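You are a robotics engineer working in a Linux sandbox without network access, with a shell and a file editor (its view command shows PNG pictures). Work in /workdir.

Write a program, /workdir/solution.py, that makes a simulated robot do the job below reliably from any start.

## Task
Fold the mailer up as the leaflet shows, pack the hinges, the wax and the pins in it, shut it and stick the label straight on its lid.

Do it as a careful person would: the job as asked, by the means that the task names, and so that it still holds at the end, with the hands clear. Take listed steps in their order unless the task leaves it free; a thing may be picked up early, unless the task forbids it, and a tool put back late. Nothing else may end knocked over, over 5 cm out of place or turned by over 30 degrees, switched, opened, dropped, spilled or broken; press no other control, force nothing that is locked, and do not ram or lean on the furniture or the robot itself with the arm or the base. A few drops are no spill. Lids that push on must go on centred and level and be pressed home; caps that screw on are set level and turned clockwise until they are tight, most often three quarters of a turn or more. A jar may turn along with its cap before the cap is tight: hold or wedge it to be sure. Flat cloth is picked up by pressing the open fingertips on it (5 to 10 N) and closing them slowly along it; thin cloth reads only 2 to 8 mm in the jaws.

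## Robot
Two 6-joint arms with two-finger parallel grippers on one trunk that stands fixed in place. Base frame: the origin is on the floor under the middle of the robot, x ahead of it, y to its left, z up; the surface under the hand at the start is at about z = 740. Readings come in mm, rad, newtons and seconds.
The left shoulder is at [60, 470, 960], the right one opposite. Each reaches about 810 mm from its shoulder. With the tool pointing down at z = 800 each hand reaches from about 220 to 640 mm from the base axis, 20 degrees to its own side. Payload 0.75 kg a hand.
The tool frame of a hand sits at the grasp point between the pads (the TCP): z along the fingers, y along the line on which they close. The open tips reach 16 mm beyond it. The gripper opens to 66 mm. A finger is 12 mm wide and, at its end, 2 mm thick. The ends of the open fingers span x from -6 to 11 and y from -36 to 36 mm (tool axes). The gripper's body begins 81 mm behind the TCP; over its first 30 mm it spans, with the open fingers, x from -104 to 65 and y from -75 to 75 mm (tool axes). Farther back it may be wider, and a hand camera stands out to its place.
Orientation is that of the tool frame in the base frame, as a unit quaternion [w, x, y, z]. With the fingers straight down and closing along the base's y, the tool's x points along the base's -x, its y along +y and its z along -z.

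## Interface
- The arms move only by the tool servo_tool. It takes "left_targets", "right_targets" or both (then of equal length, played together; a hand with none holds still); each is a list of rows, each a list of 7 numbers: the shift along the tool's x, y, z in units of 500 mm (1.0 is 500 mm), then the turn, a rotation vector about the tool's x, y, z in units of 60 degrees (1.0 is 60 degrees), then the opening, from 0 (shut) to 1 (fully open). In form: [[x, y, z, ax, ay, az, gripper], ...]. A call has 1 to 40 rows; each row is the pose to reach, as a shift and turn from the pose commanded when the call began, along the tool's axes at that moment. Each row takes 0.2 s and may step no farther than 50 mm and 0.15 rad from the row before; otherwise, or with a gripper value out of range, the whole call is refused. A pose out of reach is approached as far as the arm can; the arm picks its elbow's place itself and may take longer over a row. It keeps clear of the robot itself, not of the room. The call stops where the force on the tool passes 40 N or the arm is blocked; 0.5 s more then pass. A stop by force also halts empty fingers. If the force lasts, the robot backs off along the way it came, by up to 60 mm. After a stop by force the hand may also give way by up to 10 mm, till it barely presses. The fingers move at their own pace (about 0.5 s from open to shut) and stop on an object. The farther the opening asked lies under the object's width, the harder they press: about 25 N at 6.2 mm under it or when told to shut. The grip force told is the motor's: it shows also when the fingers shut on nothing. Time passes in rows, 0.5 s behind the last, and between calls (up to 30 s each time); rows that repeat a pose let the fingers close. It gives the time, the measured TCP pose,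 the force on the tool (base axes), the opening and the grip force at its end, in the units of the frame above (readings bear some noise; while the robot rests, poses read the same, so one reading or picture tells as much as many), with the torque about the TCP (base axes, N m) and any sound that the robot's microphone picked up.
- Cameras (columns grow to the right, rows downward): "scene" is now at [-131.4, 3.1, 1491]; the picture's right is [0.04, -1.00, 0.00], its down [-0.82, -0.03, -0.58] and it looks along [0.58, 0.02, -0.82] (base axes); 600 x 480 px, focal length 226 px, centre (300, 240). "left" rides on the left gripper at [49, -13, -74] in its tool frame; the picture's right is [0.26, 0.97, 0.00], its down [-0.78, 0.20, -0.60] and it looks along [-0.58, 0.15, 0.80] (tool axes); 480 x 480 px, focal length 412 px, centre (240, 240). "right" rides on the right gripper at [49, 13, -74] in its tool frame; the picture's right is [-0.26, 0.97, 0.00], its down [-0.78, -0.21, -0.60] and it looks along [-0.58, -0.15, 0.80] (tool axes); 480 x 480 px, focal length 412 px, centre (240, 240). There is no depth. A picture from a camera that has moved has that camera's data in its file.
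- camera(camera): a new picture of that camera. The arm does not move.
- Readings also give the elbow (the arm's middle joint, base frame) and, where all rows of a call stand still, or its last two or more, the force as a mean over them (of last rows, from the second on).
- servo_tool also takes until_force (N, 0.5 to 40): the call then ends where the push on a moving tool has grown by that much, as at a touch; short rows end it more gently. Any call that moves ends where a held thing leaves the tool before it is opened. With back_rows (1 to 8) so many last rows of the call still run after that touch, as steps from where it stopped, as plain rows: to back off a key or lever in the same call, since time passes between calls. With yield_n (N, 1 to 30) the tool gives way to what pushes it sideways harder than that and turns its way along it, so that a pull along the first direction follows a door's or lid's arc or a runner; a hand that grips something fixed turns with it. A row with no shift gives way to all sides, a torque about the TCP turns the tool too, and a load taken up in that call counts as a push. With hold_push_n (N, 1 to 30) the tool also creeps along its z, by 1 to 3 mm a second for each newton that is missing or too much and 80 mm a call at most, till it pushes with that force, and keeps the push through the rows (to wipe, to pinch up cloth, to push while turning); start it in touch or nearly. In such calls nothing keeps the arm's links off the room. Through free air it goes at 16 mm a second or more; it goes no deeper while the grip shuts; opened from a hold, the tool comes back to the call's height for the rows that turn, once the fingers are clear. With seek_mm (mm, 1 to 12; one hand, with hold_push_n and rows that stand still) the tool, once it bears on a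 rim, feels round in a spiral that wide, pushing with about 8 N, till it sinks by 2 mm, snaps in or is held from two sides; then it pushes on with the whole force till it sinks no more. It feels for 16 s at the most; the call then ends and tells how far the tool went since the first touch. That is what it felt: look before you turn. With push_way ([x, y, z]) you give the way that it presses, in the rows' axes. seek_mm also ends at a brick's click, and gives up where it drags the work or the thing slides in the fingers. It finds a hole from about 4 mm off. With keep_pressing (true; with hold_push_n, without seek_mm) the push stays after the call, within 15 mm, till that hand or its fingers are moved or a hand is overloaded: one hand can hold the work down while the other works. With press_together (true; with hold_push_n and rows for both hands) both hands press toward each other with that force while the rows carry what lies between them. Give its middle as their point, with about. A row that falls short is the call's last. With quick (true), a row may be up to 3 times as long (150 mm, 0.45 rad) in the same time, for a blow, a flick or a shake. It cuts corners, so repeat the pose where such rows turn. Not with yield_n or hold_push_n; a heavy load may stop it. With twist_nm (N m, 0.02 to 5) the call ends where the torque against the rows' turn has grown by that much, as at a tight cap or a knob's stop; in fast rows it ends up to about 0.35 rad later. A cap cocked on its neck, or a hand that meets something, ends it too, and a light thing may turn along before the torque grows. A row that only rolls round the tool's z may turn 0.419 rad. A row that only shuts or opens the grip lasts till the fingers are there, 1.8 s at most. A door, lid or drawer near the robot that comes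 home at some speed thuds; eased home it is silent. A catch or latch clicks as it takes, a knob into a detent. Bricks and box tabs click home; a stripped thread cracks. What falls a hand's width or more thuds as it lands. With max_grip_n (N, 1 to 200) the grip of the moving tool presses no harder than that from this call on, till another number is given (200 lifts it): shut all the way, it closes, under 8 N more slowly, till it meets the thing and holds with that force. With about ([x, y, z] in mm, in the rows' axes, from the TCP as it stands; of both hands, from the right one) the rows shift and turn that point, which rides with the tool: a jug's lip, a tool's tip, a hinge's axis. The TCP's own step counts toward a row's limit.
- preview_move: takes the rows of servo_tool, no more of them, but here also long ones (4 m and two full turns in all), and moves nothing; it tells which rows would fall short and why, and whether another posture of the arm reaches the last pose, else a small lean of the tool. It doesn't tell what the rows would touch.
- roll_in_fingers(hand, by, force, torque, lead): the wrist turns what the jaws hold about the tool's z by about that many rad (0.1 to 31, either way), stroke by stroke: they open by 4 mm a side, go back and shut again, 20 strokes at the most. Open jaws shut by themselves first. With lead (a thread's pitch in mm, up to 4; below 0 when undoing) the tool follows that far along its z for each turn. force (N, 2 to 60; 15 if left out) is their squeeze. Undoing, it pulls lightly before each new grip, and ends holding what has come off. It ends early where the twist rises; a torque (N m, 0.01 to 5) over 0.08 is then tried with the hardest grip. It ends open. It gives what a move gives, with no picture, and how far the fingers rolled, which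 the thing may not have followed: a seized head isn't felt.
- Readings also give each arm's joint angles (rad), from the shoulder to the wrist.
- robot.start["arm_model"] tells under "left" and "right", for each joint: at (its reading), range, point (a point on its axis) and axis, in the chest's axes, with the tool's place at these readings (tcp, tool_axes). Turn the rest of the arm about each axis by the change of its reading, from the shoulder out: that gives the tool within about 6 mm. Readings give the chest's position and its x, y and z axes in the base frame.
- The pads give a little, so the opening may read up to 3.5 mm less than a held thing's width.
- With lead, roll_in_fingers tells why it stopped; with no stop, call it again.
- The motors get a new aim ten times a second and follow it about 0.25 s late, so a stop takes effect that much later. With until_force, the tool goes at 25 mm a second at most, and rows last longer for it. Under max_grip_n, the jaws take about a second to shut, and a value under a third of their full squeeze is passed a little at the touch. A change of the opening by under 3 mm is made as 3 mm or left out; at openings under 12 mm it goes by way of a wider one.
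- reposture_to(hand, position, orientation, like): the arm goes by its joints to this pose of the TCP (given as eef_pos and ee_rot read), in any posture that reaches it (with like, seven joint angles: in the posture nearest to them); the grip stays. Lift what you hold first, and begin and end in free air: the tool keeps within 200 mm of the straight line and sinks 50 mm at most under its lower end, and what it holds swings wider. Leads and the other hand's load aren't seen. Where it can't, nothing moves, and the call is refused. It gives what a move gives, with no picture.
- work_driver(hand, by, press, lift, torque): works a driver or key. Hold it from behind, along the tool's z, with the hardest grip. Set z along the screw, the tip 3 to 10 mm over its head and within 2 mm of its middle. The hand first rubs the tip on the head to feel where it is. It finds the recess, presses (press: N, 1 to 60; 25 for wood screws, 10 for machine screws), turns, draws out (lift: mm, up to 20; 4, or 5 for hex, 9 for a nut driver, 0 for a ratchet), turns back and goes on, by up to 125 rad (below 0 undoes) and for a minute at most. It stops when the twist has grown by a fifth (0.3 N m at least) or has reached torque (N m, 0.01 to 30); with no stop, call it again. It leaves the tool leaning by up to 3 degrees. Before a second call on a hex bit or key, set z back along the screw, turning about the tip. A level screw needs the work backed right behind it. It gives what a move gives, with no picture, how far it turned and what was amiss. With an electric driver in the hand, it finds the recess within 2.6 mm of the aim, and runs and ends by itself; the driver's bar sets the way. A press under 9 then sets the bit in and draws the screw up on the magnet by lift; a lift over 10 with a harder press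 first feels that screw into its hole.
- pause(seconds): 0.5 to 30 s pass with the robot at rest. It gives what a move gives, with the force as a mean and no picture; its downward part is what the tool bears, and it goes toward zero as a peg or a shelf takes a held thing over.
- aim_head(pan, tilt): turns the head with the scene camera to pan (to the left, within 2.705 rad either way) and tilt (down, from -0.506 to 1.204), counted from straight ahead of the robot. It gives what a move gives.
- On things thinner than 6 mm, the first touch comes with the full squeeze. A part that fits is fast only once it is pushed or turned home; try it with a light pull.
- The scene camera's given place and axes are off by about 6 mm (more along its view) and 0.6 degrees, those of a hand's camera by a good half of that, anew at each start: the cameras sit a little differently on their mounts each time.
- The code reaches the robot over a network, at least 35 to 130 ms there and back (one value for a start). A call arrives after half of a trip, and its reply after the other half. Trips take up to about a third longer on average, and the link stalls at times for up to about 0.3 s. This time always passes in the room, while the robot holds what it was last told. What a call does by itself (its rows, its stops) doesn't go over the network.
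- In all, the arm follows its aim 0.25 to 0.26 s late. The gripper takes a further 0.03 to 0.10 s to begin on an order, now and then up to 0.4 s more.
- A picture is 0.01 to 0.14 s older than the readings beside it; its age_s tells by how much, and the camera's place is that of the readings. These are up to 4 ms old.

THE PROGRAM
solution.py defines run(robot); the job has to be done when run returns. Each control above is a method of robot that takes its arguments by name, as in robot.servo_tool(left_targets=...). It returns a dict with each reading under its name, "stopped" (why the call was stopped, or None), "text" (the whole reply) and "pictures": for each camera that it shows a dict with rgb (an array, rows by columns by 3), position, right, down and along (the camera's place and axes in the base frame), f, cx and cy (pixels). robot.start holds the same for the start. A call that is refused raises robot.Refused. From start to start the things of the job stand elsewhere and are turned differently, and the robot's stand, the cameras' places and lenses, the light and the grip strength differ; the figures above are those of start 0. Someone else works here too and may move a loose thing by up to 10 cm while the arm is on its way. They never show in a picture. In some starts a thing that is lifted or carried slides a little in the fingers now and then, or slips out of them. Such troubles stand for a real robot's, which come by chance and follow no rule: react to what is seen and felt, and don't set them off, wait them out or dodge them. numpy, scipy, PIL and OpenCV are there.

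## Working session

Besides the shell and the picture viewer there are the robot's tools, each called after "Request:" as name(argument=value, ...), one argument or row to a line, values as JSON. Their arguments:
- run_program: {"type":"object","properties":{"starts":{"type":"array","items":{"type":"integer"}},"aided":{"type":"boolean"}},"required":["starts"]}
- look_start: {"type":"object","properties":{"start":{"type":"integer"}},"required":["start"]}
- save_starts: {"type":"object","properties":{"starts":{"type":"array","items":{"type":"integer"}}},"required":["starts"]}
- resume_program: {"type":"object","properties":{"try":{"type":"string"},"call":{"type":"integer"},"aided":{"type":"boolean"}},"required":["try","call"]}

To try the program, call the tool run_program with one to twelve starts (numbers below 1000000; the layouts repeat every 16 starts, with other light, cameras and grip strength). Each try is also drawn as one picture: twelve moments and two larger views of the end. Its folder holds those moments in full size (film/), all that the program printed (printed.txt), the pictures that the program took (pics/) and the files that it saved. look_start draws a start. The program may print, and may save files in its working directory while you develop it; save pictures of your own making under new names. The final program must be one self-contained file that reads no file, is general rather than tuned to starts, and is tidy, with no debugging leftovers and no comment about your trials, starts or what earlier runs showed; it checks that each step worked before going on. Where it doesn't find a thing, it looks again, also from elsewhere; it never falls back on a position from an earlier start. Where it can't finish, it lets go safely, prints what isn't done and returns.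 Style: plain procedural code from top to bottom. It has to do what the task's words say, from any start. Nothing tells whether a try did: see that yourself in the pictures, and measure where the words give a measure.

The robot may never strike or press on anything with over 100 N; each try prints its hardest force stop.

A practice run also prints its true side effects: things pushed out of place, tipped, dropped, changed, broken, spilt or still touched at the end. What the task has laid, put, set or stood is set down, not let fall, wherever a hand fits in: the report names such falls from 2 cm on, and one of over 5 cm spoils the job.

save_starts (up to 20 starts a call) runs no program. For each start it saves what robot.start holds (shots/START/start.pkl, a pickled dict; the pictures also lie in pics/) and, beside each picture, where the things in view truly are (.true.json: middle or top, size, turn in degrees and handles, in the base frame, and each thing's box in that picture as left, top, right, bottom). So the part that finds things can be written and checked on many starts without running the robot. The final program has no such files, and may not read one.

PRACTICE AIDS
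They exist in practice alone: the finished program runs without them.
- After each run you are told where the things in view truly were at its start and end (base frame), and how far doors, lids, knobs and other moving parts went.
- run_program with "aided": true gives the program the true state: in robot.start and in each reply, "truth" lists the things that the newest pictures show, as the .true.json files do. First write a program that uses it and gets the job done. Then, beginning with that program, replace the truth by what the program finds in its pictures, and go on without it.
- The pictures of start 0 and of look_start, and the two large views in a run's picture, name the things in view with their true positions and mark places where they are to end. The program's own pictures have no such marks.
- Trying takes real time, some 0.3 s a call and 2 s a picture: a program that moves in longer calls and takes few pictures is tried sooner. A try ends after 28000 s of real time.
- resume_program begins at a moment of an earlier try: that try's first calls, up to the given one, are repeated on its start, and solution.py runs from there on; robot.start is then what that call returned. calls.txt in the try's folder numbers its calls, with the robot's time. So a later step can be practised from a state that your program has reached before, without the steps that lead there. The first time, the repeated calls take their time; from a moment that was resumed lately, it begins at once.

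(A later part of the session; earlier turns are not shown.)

```bash
cd /workdir/dev; cat p3_model.py p5_plan.py p6_jobs.py
```

```text
# Panels of the blank: parent, a point of the crease (u, v), the way away from the crease, and the panel's length.
PANELS = {'front': ('floor', (0, -54), (0, -1), 55), 'back': ('floor', (0, 54), (0, 1), 55),
          'lid': ('back', (0, 109), (0, 1), 104.5), 'tuck': ('lid', (0, 213.5), (0, 1), 48.5)}
for end, sign in (('-', -1), ('+', 1)):
    PANELS.update({'front ear' + end: ('front', (95 * sign, -75), (sign, 0), 48), 'back ear' + end: ('back', (95 * sign, 75), (sign, 0), 48),
                   'outer' + end: ('floor', (98 * sign, 0), (sign, 0), 55), 'top' + end: ('outer' + end, (153 * sign, 0), (sign, 0), 7),
                   'inner' + end: ('top' + end, (160 * sign, 0), (sign, 0), 52), 'wing' + end: ('lid', (87 * sign, 173), (sign, 0), 46)})


def placed(panel, box=None):
    """Turn and shift that take a panel's points from the flat layout (u, v, w over the card's middle) to the room."""
    box = S['box'] if box is None else box
    if panel == 'floor':
        return rot_z(box['yaw']), np.array([box['x'], box['y'], TABLE + 1.5])
    parent, point, way, _ = PANELS[panel]
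    R, p = placed(parent, box)
    fold, point = expm(np.radians(box[panel]) * np.array([way[1], -way[0], 0])), np.array([*point, 0.0])
    return R @ fold, p + R @ (point - fold @ point)


def spot(panel, u, v, w=0.0, box=None):
    R, p = placed(panel, box)
    return p + R @ [u, v, w]


def crease(panel, along=0.0, box=None):
    """A point of the crease, the way out over the unfolded panel, the parent's normal and the axis of folding."""
    parent, point, way, _ = PANELS[panel]
    R, p = placed(parent, box)
    out, axis = R @ [*way, 0.0], R @ [way[1], -way[0], 0.0]
    return p + R @ [*point, 0.0] + along * axis, out, R[:, 2], axis


def both_halves(half):
    return half + [(-u, v) for u, v in half[::-1] if u]


SHAPES = {'floor': both_halves([(98, -54), (98, 54)]), 'front': both_halves([(0, -97), (8, -100), (12, -109), (95, -109), (95, -54)]),
          'back': both_halves([(95, 54), (95, 109)]), 'lid': both_halves([(87, 109), (87, 213.5)]),
          'tuck': both_halves([(83, 213.5), (83, 240), (80, 251), (72, 259), (61, 262)])}
for end, sign in (('-', -1), ('+', 1)):
    EAR = [(95, 56), (143, 58), (143, 90), (120, 104), (95, 106)]
    for name, shape in (('back ear', EAR), ('front ear', [(u, -v) for u, v in EAR]), ('outer', [(98, -54), (153, -54), (153, 54), (98, 54)]),
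                        ('top', [(153, -51), (160, -51), (160, 51), (153, 51)]),
                        ('inner', [(160, -51), (212, -48), (212, -39), (214, -38), (214, -18), (212, -17), (212, 17), (214, 18), (214, 38), (212, 39), (212, 48), (160, 51)]),
                        ('wing', [(87, 110), (100, 114), (112, 124), (124, 140), (133, 156), (133, 191), (87, 206)])):
        SHAPES[name + end] = [(u * sign, v) for u, v in shape]


def rim_points(shape, step=4.0):
    """Points along the longer edges of a shape, and the edges' directions there."""
    points, ways = [], []
    for a, b in zip(np.array(shape, float), np.roll(shape, -1, 0)):
        length = np.linalg.norm(b - a)
        for t in np.linspace(2.5, length - 2.5, int(length / step)) if length > 8 else []:
            points.append([*(a + (b - a) * t / length), 0])
            ways.append([*((b - a) / length), 0])
    return np.array(points), np.array(ways)


RIMS = {panel: rim_points(shape) for panel, shape in SHAPES.items()}
RIM_OWNER = np.concatenate([[panel] * len(RIMS[panel][0]) for panel in RIMS])


def rims(box):
    """All rim points of the mailer in the room, with their edges' directions and their panels' normals."""
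    poses = {panel: placed(panel, box) for panel in RIMS}
    return (np.vstack([RIMS[k][0] @ R.T + p for k, (R, p) in poses.items()]), np.vstack([RIMS[k][1] @ R.T for k, (R, p) in poses.items()]),
            np.vstack([np.tile(R[:, 2], (len(RIMS[k][0]), 1)) for k, (R, p) in poses.items()]))


def at_origin(box):
    return dict(box, x=0.0, y=0.0, yaw=0.0)


def lean(azimuth, elevation, roll, tilt=0.0):
    """The tool with its body toward an azimuth, at an elevation; roll 0 has the camera on top; tilt tips it toward the mailer's front."""
    back, e = rot_z(np.radians(azimuth))[:, 0], np.radians(elevation)
    return turn([1, 0, 0], tilt) @ frame(-np.cos(e) * back - np.sin(e) * UP, np.cos(e) * UP - np.sin(e) * back) @ rot_z(np.radians(roll))


def room(points, box=None):
    """Way points given in the mailer's frame (from the middle of its floor's card), as way points of the room."""
    M, origin = placed('floor', box)
    return [(origin + M @ p, M @ R, grip, M @ push, tool_point) for p, R, grip, push, tool_point in points]


HULL = np.vstack([BODY, TIP, -200 * UP])
HULL = 8 * np.unique(np.round(np.linspace(HULL[:, None], HULL, 14).reshape(-1, 3) / 8), axis=0)


def hands_apart(a, b):
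    """The least distance between two hands at way points."""
    return cKDTree(a[0] + HULL @ a[1].T).query(b[0] + HULL @ b[1].T)[0].min()


def height_at(points, heights):
    column, row = np.moveaxis(np.round(cells(points)).astype(int), -1, 0)
    return heights[np.clip(row, 0, heights.shape[0] - 1), np.clip(column, 0, heights.shape[1] - 1)]


def strain(h, p, R, load=0.0, heights=True):
    """For runs of poses (along the last axis): how near they come to the arm's limits. Under 1 they are in easy reach and clear of things."""
    q = ik(h, p, R) - S['cal'][h][:6]
    wrist = p - 200 * R[..., 2] - shoulder(h)
    over = [(np.hypot(wrist[..., 0], wrist[..., 1]) - 500) / (80 + 0.25 * np.minimum(wrist[..., 2] + 15, 0)), (np.linalg.norm(wrist, axis=-1) - 530) / 60,
            (q[..., 2] - 2.3) / 0.5, (np.abs(q[..., 3]) - 1.5) / 1.2, (q[..., 4] - 1.6) / 0.45, (0.8 - q[..., 4]) / 0.55, (np.abs(q[..., 5]) - 2.2) / 0.65]
    heading = wrist * [1, 1, 0] / np.hypot(wrist[..., :1], wrist[..., 1:2])
    over += [load * np.abs(np.cross(heading, R[..., 2])[..., 2]) / 8, load * (heading * R[..., 2]).sum(-1) / 8]
    worst = np.array(np.maximum(np.max(over, (0, -1)), 9 * (np.abs(np.diff(q, axis=-2)) > 2.5).any((-1, -2))))
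    near = worst < 1.3
    body = p[near][..., None, :] + np.vstack([BODY, TIP]) @ R[near].swapaxes(-1, -2)
    things = height_at(body, S['bulk'])
    things = things * (heights | (things > 40))
    hits = ((things > 0) & (body[..., 2] < TABLE + 1.1 * things + 6)) | ((body[..., 0] < 200) & (body[..., 2] < 858))
    hits[..., 0] |= ((wrist[near] + shoulder(h))[..., ::2] < [215, 886]).all(-1)
    tips = [body[..., -1, :] + side * (np.asarray(load) > 0)[..., None] * R[near][..., 1] for side in (-42, 42)]
    off_table = (body[..., -1, 2] < TABLE + 6) & (height_at(np.array(tips), S['table']) == 0).any(0)
    worst[near] = np.maximum(worst[near], 9 * (hits.any(-1) | off_table).any(-1))
    return worst


def strain_at(h, points, places):
    """The strain of way points in the mailer's frame, with the mailer at each of the places (x, y, yaw)."""
    M, origin = rot_z(places[:, 2])[:, None], np.c_[places[:, :2], np.full(len(places), TABLE + 1.5)][:, None]
    p, R = np.array([point[0] for point in points]), np.array([point[1] for point in points])
    return strain(h, origin + (M @ p[..., None])[..., 0], M @ R, np.array([20.0 * (point[3][2] < -15) for point in points]))


def here():
    return np.array([[S['box'][k] for k in ('x', 'y', 'yaw')]])


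def other(h):
    return HANDS[h == 'left']


def best_ways(job, places):
    """A job lists, for the working hand and then for the helping one, the ways it could go. Gives, for each working hand, the strains of all ways."""
    hands, job = (job[-1:], job[:-1]) if job[-1] in HANDS else (HANDS, job)
    wrists = [np.mean([p - 200 * R[:, 2] for way in ways for p, R, *_ in way], 0) for ways in job]
    apart = (rot_z(places[:, 2]) @ (wrists[0] - wrists[-1]))[:, 1]
    return {h: [np.array([strain_at(hand, way, places) for way in ways]) + 9 * (apart * SIDE[h] < -90) for hand, ways in zip((h, other(h)), job)] for h in hands}


def job_strain(job, places):
    """A tuple lists jobs of which any one will do."""
    if len(places) > 2000:
        return np.concatenate([job_strain(job, part) for part in np.array_split(places, 2)])
    if isinstance(job, tuple):
        return np.min([job_strain(variant, places) for variant in job], 0)
    return np.min([np.max([part.min(0) for part in parts], 0) for parts in best_ways(job, places).values()], 0)


def choose(job):
    """The working hand and the easiest way for each hand, with the mailer where it is."""
    job = min(job, key=lambda variant: job_strain(variant, here())[0]) if isinstance(job, tuple) else job
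    table = best_ways(job, here())
    h = min(table, key=lambda hand: max(part.min() for part in table[hand]))
    return [h] + [ways[part.argmin()] for ways, part in zip(job, table[h])]


GRID = np.stack(np.meshgrid(np.arange(245, 530, 15.0), np.arange(-105, 316, 15.0), np.radians(np.arange(-180, 180, 7.5)), indexing='ij'), -1)


def gap(a, b):
    """How far two places of the mailer are apart, in steps of the grid."""
    return np.hypot(np.linalg.norm((a - b)[..., :2], axis=-1) / 15, wrap((a - b)[..., 2]) / np.radians(7.5))


def crowding(places):
    """For the mailer at each place: 0 where it is free, 1 where it would nudge a small box, more where it may not go."""
    points = np.vstack([rims(at_origin(S['box']))[0][::5], [(u, v, TABLE) for u in (-104, 104) for v in (-60, 60)]])
    points = points @ rot_z(places[:, 2]).swapaxes(1, 2) + np.c_[places[:, :2], np.zeros(len(places))][:, None]
    things = height_at(points, S['heights'])
    things = np.where(points[..., 2] < TABLE + things + 8, things, 0).max(1)
    on_table = height_at(points[:, -4:], S['table']).all(1)
    return np.where((things > 40) | (points[..., 0] < np.where(points[..., 2] > TABLE + 60, 210, 140)).any(1) | ~on_table, 100, things > 0)


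def slide_costs():
    """What it takes to slide the mailer to each place of the grid, whether that place is a tight one, and a function that gives the way there."""
    start, shape, steps = here()[0], GRID.shape[:3], np.array([step for step in np.ndindex(3, 3, 3) if step != (1, 1, 1)])
    toll, away = 1 + 12 * np.array([crowding(row.reshape(-1, 3)) for row in GRID]).reshape(shape), gap(GRID, start)

    def neighbours(values, outside):
        padded = np.pad(np.pad(values, ((1, 1), (1, 1), (0, 0)), constant_values=outside), ((0, 0), (0, 0), (1, 1)), 'wrap')
        return np.array([padded[i:, j:, k:][:shape[0], :shape[1], :shape[2]] for i, j, k in steps])

    usable, grips, first = (toll < 100) | (away < 5), 0, 0
    for kind, _, strains in slide_holds(np.vstack([start, GRID[usable]])):
        firmness, grip = np.clip((0.95 - strains) / 0.3, 0, 1) + 0.015 * (strains < 1.06), np.zeros(shape, np.float32)
        grip[usable] = firmness[1:]
        grips = grips + np.minimum(grip, neighbours(grip, 0)) * ((kind != 'fingers') | (steps[:, 2] == 1))[:, None, None, None]
        first = first + np.minimum(grip, firmness[0]) * ((kind != 'fingers') | (np.abs(wrap(GRID[..., 2] - start[2])) < 0.07))
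    prices = (np.minimum(toll, np.where(away < 5, 60, np.inf)) + 0.6 / (grips + 0.0005)) * np.linalg.norm(steps - 1, axis=1)[:, None, None, None]
    cost = direct = np.where(away < 1.8, (np.minimum(toll, 60) + 0.6 / (first + 0.0005)) * away, np.inf)
    for _ in range(70):
        options = neighbours(cost, np.inf) + prices
        cost = np.minimum(cost, options.min(0))

    def way_to(index):
        nodes = [np.unravel_index(index, shape)]
        while cost[nodes[0]] < direct[nodes[0]]:
            nodes.insert(0, tuple((nodes[0] + steps[options[:, nodes[0][0], nodes[0][1], nodes[0][2]].argmin()] - 1) % shape))
        return np.array([start] + [GRID[node] for node in nodes])

    return np.where(toll < 100, cost, np.inf).ravel(), ((toll > 1) | (grips.max(0) < 0.5)).ravel(), way_to


def route(jobs, later, also):
    """A way over the table to a place where one of the jobs and all in also can be done with ease; more jobs and the later ones are a gain."""
    cost, tight, way_to = slide_costs()
    places, nodes = GRID.reshape(-1, 3), np.flatnonzero(cost < 2500)
    strains = np.array([job_strain(job, places[nodes]) for job in jobs])
    nodes, strains = nodes[strains.min(0) < 1.08], strains[:, strains.min(0) < 1.08]
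    if not len(nodes):
        return here()
    worst = np.max([strains.min(0)] + [np.minimum(job_strain(job, places[nodes]), 2) for job in also], 0)
    easy = np.zeros(GRID.shape[:3])
    easy.flat[nodes] = worst < 0.93
    leeway = uniform_filter(easy, 3, mode=('nearest', 'nearest', 'wrap')).flat[nodes]
    score, going = cost[nodes] * 0.5 + 10 * tight[nodes] + 30 * worst ** 2 + 100 * (worst > 0.88) - 30 * leeway - 14 * (strains < 0.75).sum(0), 1
    for job in later:
        going = np.minimum(going, np.clip((0.95 - job_strain(job, places[nodes])) / 0.25, 0, 1))
        score -= 12 * going
    return way_to(nodes[score.argmin()])
AZIMUTH = {'front': -90, 'tuck': 90, '-': 180, '+': 0}
ROLLS = (90, -90)


def pad(R, toward, width=66.0):
    """The tip of the finger that lies toward a direction."""
    return np.array([2.0, np.sign(R[:, 1] @ toward) * width / 2, 16.0])


def polar(radius, degrees, across=0.0):
    z = (radius + 1j * across) * np.exp(1j * np.radians(degrees))
    return np.array([z.real, z.imag])


def by_crease(panel, along):
    """A function that gives the point so far out and up from a crease that lies flat, in the mailer's frame."""
    _, point, way, _ = PANELS[panel]
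    start = np.array([point[0] + along * abs(way[1]), point[1] + along * abs(way[0]), 0.0])
    return lambda out, up: start + out * np.array([*way, 0.0]) + up * UP


def pinch_ways(panel):
    """One fingertip on the card inside the crease, the other beyond the flap's edge; then the hand tips over."""
    azimuth, ways = AZIMUTH.get(panel, AZIMUTH.get(panel[-1])), []
    for along in {'front': (-70, -30, 30, 70), 'tuck': (-45, 0, 45)}.get(panel, (-5,)):
        foot = by_crease(panel, along)(PANELS[panel][3] - 61.5 - (panel == 'front'), 1.5)
        for roll in ROLLS:
            poses = [lean(azimuth, elevation, roll) for elevation in (87, 107, 125)]
            if poses[0][1, 0] > -0.5:
                ways.append([at(foot, R, pad(poses[0], -rot_z(np.radians(azimuth))[:, 0]), push=-20 * UP) for R in poses])
    return ways


def scoop(point, edge, depth):
    """The fingertip comes down beside a lifted edge and slips under it."""
    return [(point(out, up), point(-force, 0) - point(0, 0)) for out, up, force in ((edge + 14, 10, 0), (edge + 4, 3, 0), (edge - depth, 3, 0.7))]


def by_lower_finger(place, push, R, width):
    return at(place, R, pad(R, -UP, width), width / 66, push)


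def behind(point, lengths, angles, force):
    """The place at the back of the last of a chain of panels, and a push square to that panel."""
    place = sum(polar(length, angle) for length, angle in zip(lengths, angles)) + polar(0, angles[-1], -3.5)
    return point(*place), point(*polar(0, angles[-1], force)) - point(0, 0)


def front_ways(s):
    """The push also goes sideways, toward the holding hand, so that the mailer does not turn about it."""
    point, (edge, height) = by_crease('front', 32 * s), polar(55, S['box']['front'])
    path = scoop(point, edge, np.clip(0.8 * height - 2, 7, 14))
    for r, angle, force in ((43, 32, 2), (43, 50, 3), (43, 70, 4), (43, 95, 4), (43, 120, 5), (44, 135, 5), (45, 146, 6), (45, 153, 6)):
        place, push = behind(point, [r], [angle], force)
        path.append((place, push - [0.45 * s * push[1], 0, 0]))
    return [[by_lower_finger(place, push, lean(swing * s - 90, 47, -90 * s), 0) for place, push in path] for swing in (25, 40, 12)]


def back_ways():
    """One stroke raises wall and lid by the tuck flap; a second one goes in under the lid and folds the wall itself."""
    point, (edge, height) = by_crease('back', 0), sum(map(polar, (55, 104.5, 48.5), np.cumsum([S['box'][k] for k in ('back', 'lid', 'tuck')])))
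    first = scoop(point, edge, np.clip(0.8 * height - 2, 7, 22))
    first += [behind(point, (55, 104.5, reach), angles, 1) for reach, *angles in ((35, 5, 9, 34), (32, 13, 22, 51), (29, 29, 43, 76), (28, 49, 65, 98), (28, 69, 88, 122), (28, 88, 108, 142))]
    off_flap, under_lid = ([(point(*place), np.zeros(3)) for place in places] for places in (((40, 188), (160, 175), (220, 110)), ((212, 50), (125, 26), (60, 26))))
    second = under_lid + [behind(point, [r], [a], force) for r, a, force in ((40, 60, 2), (44, 90, 5), (46, 110, 5), (46, 128, 6), (47, 143, 8), (47, 153, 10))]
    return [[by_lower_finger(*stage, lean(azimuth, elevation, roll), width) for path, elevation, width in ((first + off_flap, 45, 44), (second, 38, 0)) for stage in path]
            for roll in ROLLS for azimuth in (90, 70, 110)]


def hold_ways(spots, width=0.0, height=1.5):
    """Fingertips on the card at (u, v), with the hand at an azimuth and elevation, in one of some rolls."""
    ways = []
    for u, v, azimuth, elevation, rolls in spots:
        for roll in rolls:
            R = lean(azimuth, elevation, roll)
            lowest = np.array([8.0 if R[2, 0] < -0.05 else -4.0 if R[2, 0] > 0.05 else 2.0, -2 * np.sign(np.round(R[2, 1], 1)), 16.0])
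            ways.append([at([u, v, height], R, lowest, width / 66)])
    return ways


def middle_job():
    """The blank lies where the right hand gets well over it."""
    return [hold_ways([(0, 50, azimuth, 66, (0,)) for azimuth in range(0, 360, 30)], 0, 40), 'right']


def back_job():
    low, high = (hold_ways([(0, -38, azimuth, elevation, ROLLS) for azimuth in (-90, -75, -105)]) for elevation in (52, 72))
    return [back_ways(), [a + b for a, b in zip(low, high)]]


def front_job():
    return tuple([front_ways(s), hold_ways([(-25 * s, 22, 90 + swing * s, elevation, [-90 * s]) for swing, elevation in ((90, 65), (90, 70), (82, 68))])] for s in (1, -1))


def ear_ways(ear):
    """The shut fingertips come in from the side behind an ear, and sweep it round over the floor."""
    sign, fore, now = 1 if ear[-1] == '+' else -1, 1 if ear.startswith('back') else -1, S['box'][ear]
    path = [(85, now - 12, 0), (39, now - 28, 0)] + [(37 - angle / 50, angle, 1.7) for angle in np.linspace(now + 5, 152, 7)]
    ways = []
    for roll in (90 * sign, 180, -90 * sign)[:3 if fore > 0 else 2]:
        ways.append([])
        for radius, angle, force in path:
            (out, inward), push = polar(radius, angle, -5), polar(0, angle, force)
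            swing = np.interp(angle, (0, 152), (-10, 18))
            ways[-1].append(at([sign * (95 + out), fore * (54 - inward), 20], lean(90 - sign * (90 + fore * swing), 43, roll), grip=0, push=[sign * push[0], -fore * push[1], 0]))
    return ways


def side_holds(end):
    sign = 1 if end == '+' else -1
    return hold_ways([(-sign * 40, v, 90 + sign * (90 + swing), 77, (0, -90 * sign)) for v, swing in ((-10, 0), (-5, 25))])


def ear_job(ear):
    return [ear_ways(ear), side_holds(ear[-1])]


def square_ways():
    """The open fingertips on the top edges of the two ears of one end."""
    return [[at([95 * sign, 0, 50], lean(azimuth, elevation, roll), grip=1)] for sign in (-1, 1) for azimuth, elevation in ((0, 90), (0, 76), (180, 76)) for roll in (0, 180)]


def unrolled():
    return [end for end in '-+' if S['box']['outer' + end] < 78 or S['box']['top' + end] + S['box']['inner' + end] < 155]


def roll_ways(end):
    """The shut fingertips nudge both ears in, lift the side, set its outer wall upright and roll the rest over, till the finger's sloping face lies across the ridge."""
    point, (outer, top, inner) = by_crease('outer' + end, 24), (S['box'][panel + end] for panel in ('outer', 'top', 'inner'))

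    def on_inner(*stages):
        """Angles of outer wall, top and inner wall; the fingertip's reach up the inner wall and its push; the hand's elevation."""
        return [(*behind(point, (55, 7, reach), np.cumsum(angles), force), elevation, 0) for *angles, reach, force, elevation in stages]

    ahead = [(point(out, 26) - [0, back, 0], point(-force, 0) - point(0, 0), 48, 0) for back in (44, 4) for out, force in ((26, 0), (-5, 0.7), (26, 0))]
    ahead += [(*place, 48, 0) for place in [(point(124, 60), np.zeros(3))] + scoop(point, 62 + polar(52, top + inner)[0], 8)]
    ridge = (point(-20, 58), point(-4, -13) - point(0, 0), 30, 0)
    path = on_inner((5, top + 5, inner + 10, 42, 1, 48), (14, top + 12, inner + 19, 38, 1, 48), (32, top + 12, inner + 20, 29, 1, 46))
    path += [(*behind(point, [r], [angle], force), elevation, 0) for r, angle, force, elevation in ((66, 20, 0, 44), (54, 28, 1, 42), (49, 45, 1.5, 39), (46, 68, 2, 35), (46, 88, 2, 33))]
    path += on_inner((90, 6, 22, 9, 2.5, 33), (90, 22, 30, 13, 3, 33), (90, 36, 40, 15, 4, 32), (90, 44, 50, 15, 5, 30)) + [ridge]
    if outer > 14:
        # A side that has sprung back is set upright by the lower finger, till the upper one can take the ridge.
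        path = [(*behind(point, [42], [angle], 3), 32, 42) for angle in np.linspace(min(max(outer, 18), 80), 90, 6)]
        path += [(point(3, 26), point(-4, -1) - point(0, 0), 30, 42), (point(2, 15), ridge[1], 30, 42)]
        ahead = [(path[0][0] + point(50, 0) - point(0, 0), np.zeros(3), 32, 42)] * 8
    return [[by_lower_finger(place, push, lean(AZIMUTH[end], elevation, roll), width) for place, push, elevation, width in ahead + path + [ridge]] for roll in ROLLS]


def squeeze_ways(end):
    """The helping hand first holds the floor. Then its lower finger pushes the inner wall down, and the upper one hooks over the ridge.
    Once the other side holds the back wall, the hand's motor may be on the lid's side."""
    sign, point, ways = 1 if end == '+' else -1, by_crease('outer' + end, -24), []
    # The lower fingertip's place, the opening, the push outward and upward, and the hand's elevation.
    stages = [((-75, 78), 0, (0, 0), 54), ((-85, 72), 66, (0, 0), 54), ((-48, 70), 66, (0, 0), 54), ((-46, 40), 66, (0, -0.5), 54), ((-37, 27), 66, (1.5, -1.5), 54),
              ((-28, 22), 42, (1, -3), 54), ((-26, 21), 37, (1, -3), 76), ((-8.5, 19), 18, (0, -5), 76), ((-8.5, 21), 24, (0, -4), 54)]
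    for roll, v in [(-90 * sign, -14), (90 * sign, -26)][:1 + (len(unrolled()) == 1)]:
        path = [by_lower_finger(point(*place), point(*push) - point(0, 0), lean(90 + sign * 90, elevation, roll), width) for place, width, push, elevation in stages]
        ways.append(hold_ways([(-sign * 32, v, 90 + sign * 90, 74, [roll])])[0] + path)
    return ways


def roll_job(end):
    return [roll_ways(end), squeeze_ways(end)]


def on_card(panel, u, v, w=0.0, **angles):
    """A point of a panel in the mailer's frame, and the panel's axes, with some panels at other angles than now."""
    M, p = placed(panel, dict(at_origin(S['box']), **angles))
    return p + M @ [u, v, w] - UP * (TABLE + 1.5), M


def wing_ways(end):
    """The jaws take a wing by its upper corner and turn it about its crease. Then they go round wing and lid and squeeze the fold shut."""
    sign, wing, box, ways = 1 if end == '+' else -1, 'wing' + end, S['box'], []
    # The front fingertip out from the crease, up the blank and off the lid; the opening.
    squeeze = [(40, 234, 33, 56), (36, 178, 33, 56), (16, 178, 32, 48), (0, 178, 31, 37), (-12, 178, 28, 32), (-20, 178, 23, 25), (-25, 178, 16, 16)]
    for first_pitch in (0, 25):
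        for finger in (1, -1):
            ways.append([])
            for t in np.linspace(0, 1, 7):
                p, M = on_card(wing, sign * 120, 178, lid=box['lid'] + t * (-38 - box['lid']), **{wing: box[wing] + t * (120 - box[wing])})
                pitch = np.radians(first_pitch + t * (24 - first_pitch))
                z = -M @ [sign * np.sin(pitch), np.cos(pitch), 0]
                ways[-1].append(at(p, frame(z, np.cross(finger * M[:, 2], z)), grip=0))
            for out, v, w, width in squeeze:
                p, M = on_card('lid', sign * (87 + out), v, w, lid=(box['lid'] - 38) / 2)
                R = frame(-M[:, 1], np.cross(finger * M[:, 2], -M[:, 1]))
                ways[-1].append(at(p, R, pad(R, M[:, 2], width), width / 66))
    return ways


def wing_job(end):
    return [wing_ways(end), hold_ways([(0, 10, -90, 60, [0]), (0, 8, -75, 64, [0]), (0, 8, -105, 64, [0])], 66)]


def tuck_job():
    """The jaws take the tuck flap by its edge and turn it about its crease; then they carry the lid forward."""
    box, ways = S['box'], []
    stages = np.vstack([np.linspace((box['lid'], box['tuck']), (-38, 108), 7), np.linspace((-25, 95), (22, 52), 5)])
    for u, pitch in ((0, 0), (-25, -30), (25, 30)):
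        for finger in (1, -1):
            ways.append([])
            for lid, tuck in stages:
                p, M = on_card('tuck', u, 242, lid=lid, tuck=tuck)
                z = -M @ [np.sin(np.radians(pitch)), np.cos(np.radians(pitch)), 0]
                ways[-1].append(at(p, frame(z, np.cross(finger * M[:, 2], z)), grip=0, push=-2 * UP))
    return [ways]


def cradle_ways():
    """One open finger stands behind the back wall; the hand rocks about it, so that the other finger brings the lid down."""
    heel, ways = np.array([0.0, 56.5, 43.0]), []
    for finger in (1, -1):
        for tilt in (0, -20, 20, -35, 35):
            ways.append([])
            for lid in (53, 60, 66, 72, 81, 90):
                line = on_card('lid', 0, 109, -2, lid=lid)[0] + np.arange(40, 70, 0.5)[:, None] * on_card('lid', 0, 0, lid=lid)[1][:, 1] - heel
                across = unit(line[np.abs(np.linalg.norm(line, axis=1) - 66).argmin()])
                z = turn(across, tilt) @ np.cross([1, 0, 0], across)
                R = frame(z, np.cross(finger * across, z))
                ways[-1].append(at(heel, R, np.array([2 - 5 * np.sign(np.round(R[2, 0], 1)), -33.0 * finger, 16]), 1))
    return ways


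def shut_job(lid=4, tuck=58):
    """The shut fingertips bear the lid down by its tuck flap. Once the other hand has the lid, they push the flap under it and behind the front wall."""
    lid = min(lid, 50)
    # Angles of lid and flap, the fingertips' place on the flap and off it, and the hand's elevation.
    stages = [(lid, tuck, 228, -24, 66 - lid / 3)] + [(a, tuck + (a - lid) / 8, 228, -3, 66 - a / 3) for a in np.linspace(lid, 50, 4)]
    stages += [(53, tuck, 244, -9, 44), (53, max(tuck, 85), 244, -2.5, 38)] + [(a, b, v, -2.5, 36) for a, b, v in ((53, 106, 244), (53, 128, 244), (60, 124, 243), (66, 118, 240), (70, 112, 238))]
    return [[[at(on_card('tuck', 0, v, w, lid=a, tuck=b)[0], lean(azimuth, elevation, roll), grip=0) for a, b, v, w, elevation in stages]
             for azimuth in (-90, -65, -115, -45, -135) for roll in (0, 90, -90, 180)], cradle_ways()]


def lid_press_ways():
    path = [(on_card('lid', 0, 198, w, lid=lid)[0], -force * UP) for lid, w, force in ((66, -25, 0), (70, -2, 1), (80, -2, 4), (90, -2, 8))]
    return [[at(p, lean(azimuth, elevation, roll), grip=0, push=push) for p, push in path] for azimuth in (-90, -45, -135) for elevation in (75, 55) for roll in (0, 90, -90)]


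def flap_grips(panel, u, v, pitches, **angles):
    """The jaws round the free edge of a standing panel."""
    grips = []
    for pitch in pitches:
        for finger in (1, -1):
            p, M = on_card(panel, u, v, **angles)
            z = -M @ [np.sin(np.radians(pitch)), np.sign(v) * np.cos(np.radians(pitch)), 0]
            grips.append(at(p, frame(z, np.cross(finger * M[:, 2], z)), grip=0))
    return grips


def pin_points(h, pin, places):
    """For the mailer at each place: the shut fingertips on a point of its card, with the hand leaning toward its shoulder."""
    tips = np.c_[places[:, :2], np.full(len(places), TABLE + 3)] + rot_z(places[:, 2]) @ [*pin, 0]
    x, y, _ = (tips - shoulder(h)).T
    R, tip = rot_z(np.arctan2(y, x)) @ rot_y(-np.interp(np.hypot(x, y), (450, 650), (0.1, 0.5))) @ DOWN, np.array([8.0, 0, 16])
    return tips - R @ tip, R, 0, np.zeros(3), tip


def slide_holds(places):
    """The holds by which the mailer can be moved as it now is: their kind, each hand's way points at the places, and the strain there."""
    box, holds = S['box'], []
    if box['front'] < 30:
        spots = [(122, -28)] + [(118, 78), (108, 172)] * (box['back'] < 20) + [(118, -78)] * (box['front'] < 6 and box['back'] < 20)
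        pins = [(u * sign, v) for sign in (-1, 1) for u, v in spots]
        points = {(h, pin): pin_points(h, pin, places) for h in HANDS for pin in pins}
        strains = {key: strain(key[0], p[:, None], R[:, None]) for key, (p, R, *_) in points.items()}
        for a in [('left', pin) for pin in pins]:
            for b in [('right', pin) for pin in pins if np.hypot(*np.subtract(pin, a[1])) > 195]:
                crossed = (110 - (points[a][0] - points[b][0])[:, 1]) / 100 + 0.9
                holds.append(('pins', {'left': points[a], 'right': points[b]}, np.max([strains[a], strains[b], crossed], 0)))
    standing, empty = box['back'] >= 20 and box['lid'] <= 80, not any(map(in_mailer, S['items'].values()))
    presses = sum(hold_ways([(0, 0, -90, 85, [0] if standing else (0, 90, 180, -90))], 66, 55 if box['lid'] > 80 else 1.5), []) * (not standing or (empty and box['lid'] < -10))
    grips = [grip for u in (-32, 32) for grip in flap_grips('front', u, -90, (0, -25, 25), front=86)] * (box['front'] > 60 and box['lid'] < -10)
    grips += flap_grips('tuck', 0, 240, (0, -30, 30)) * (standing and empty and box['back'] + box['lid'] + box['tuck'] > 35)
    for kind, (p, R, *rest) in [('fingers', press) for press in presses] + [('jaws', grip) for grip in grips]:
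        M = rot_z(places[:, 2])
        points = (np.c_[places[:, :2], np.full(len(places), TABLE + 1.5)] + M @ p, M @ R, *rest)
        holds += [(kind, {h: points}, strain(h, points[0][:, None], points[1][:, None])) for h in S['trained']]
    return holds
```

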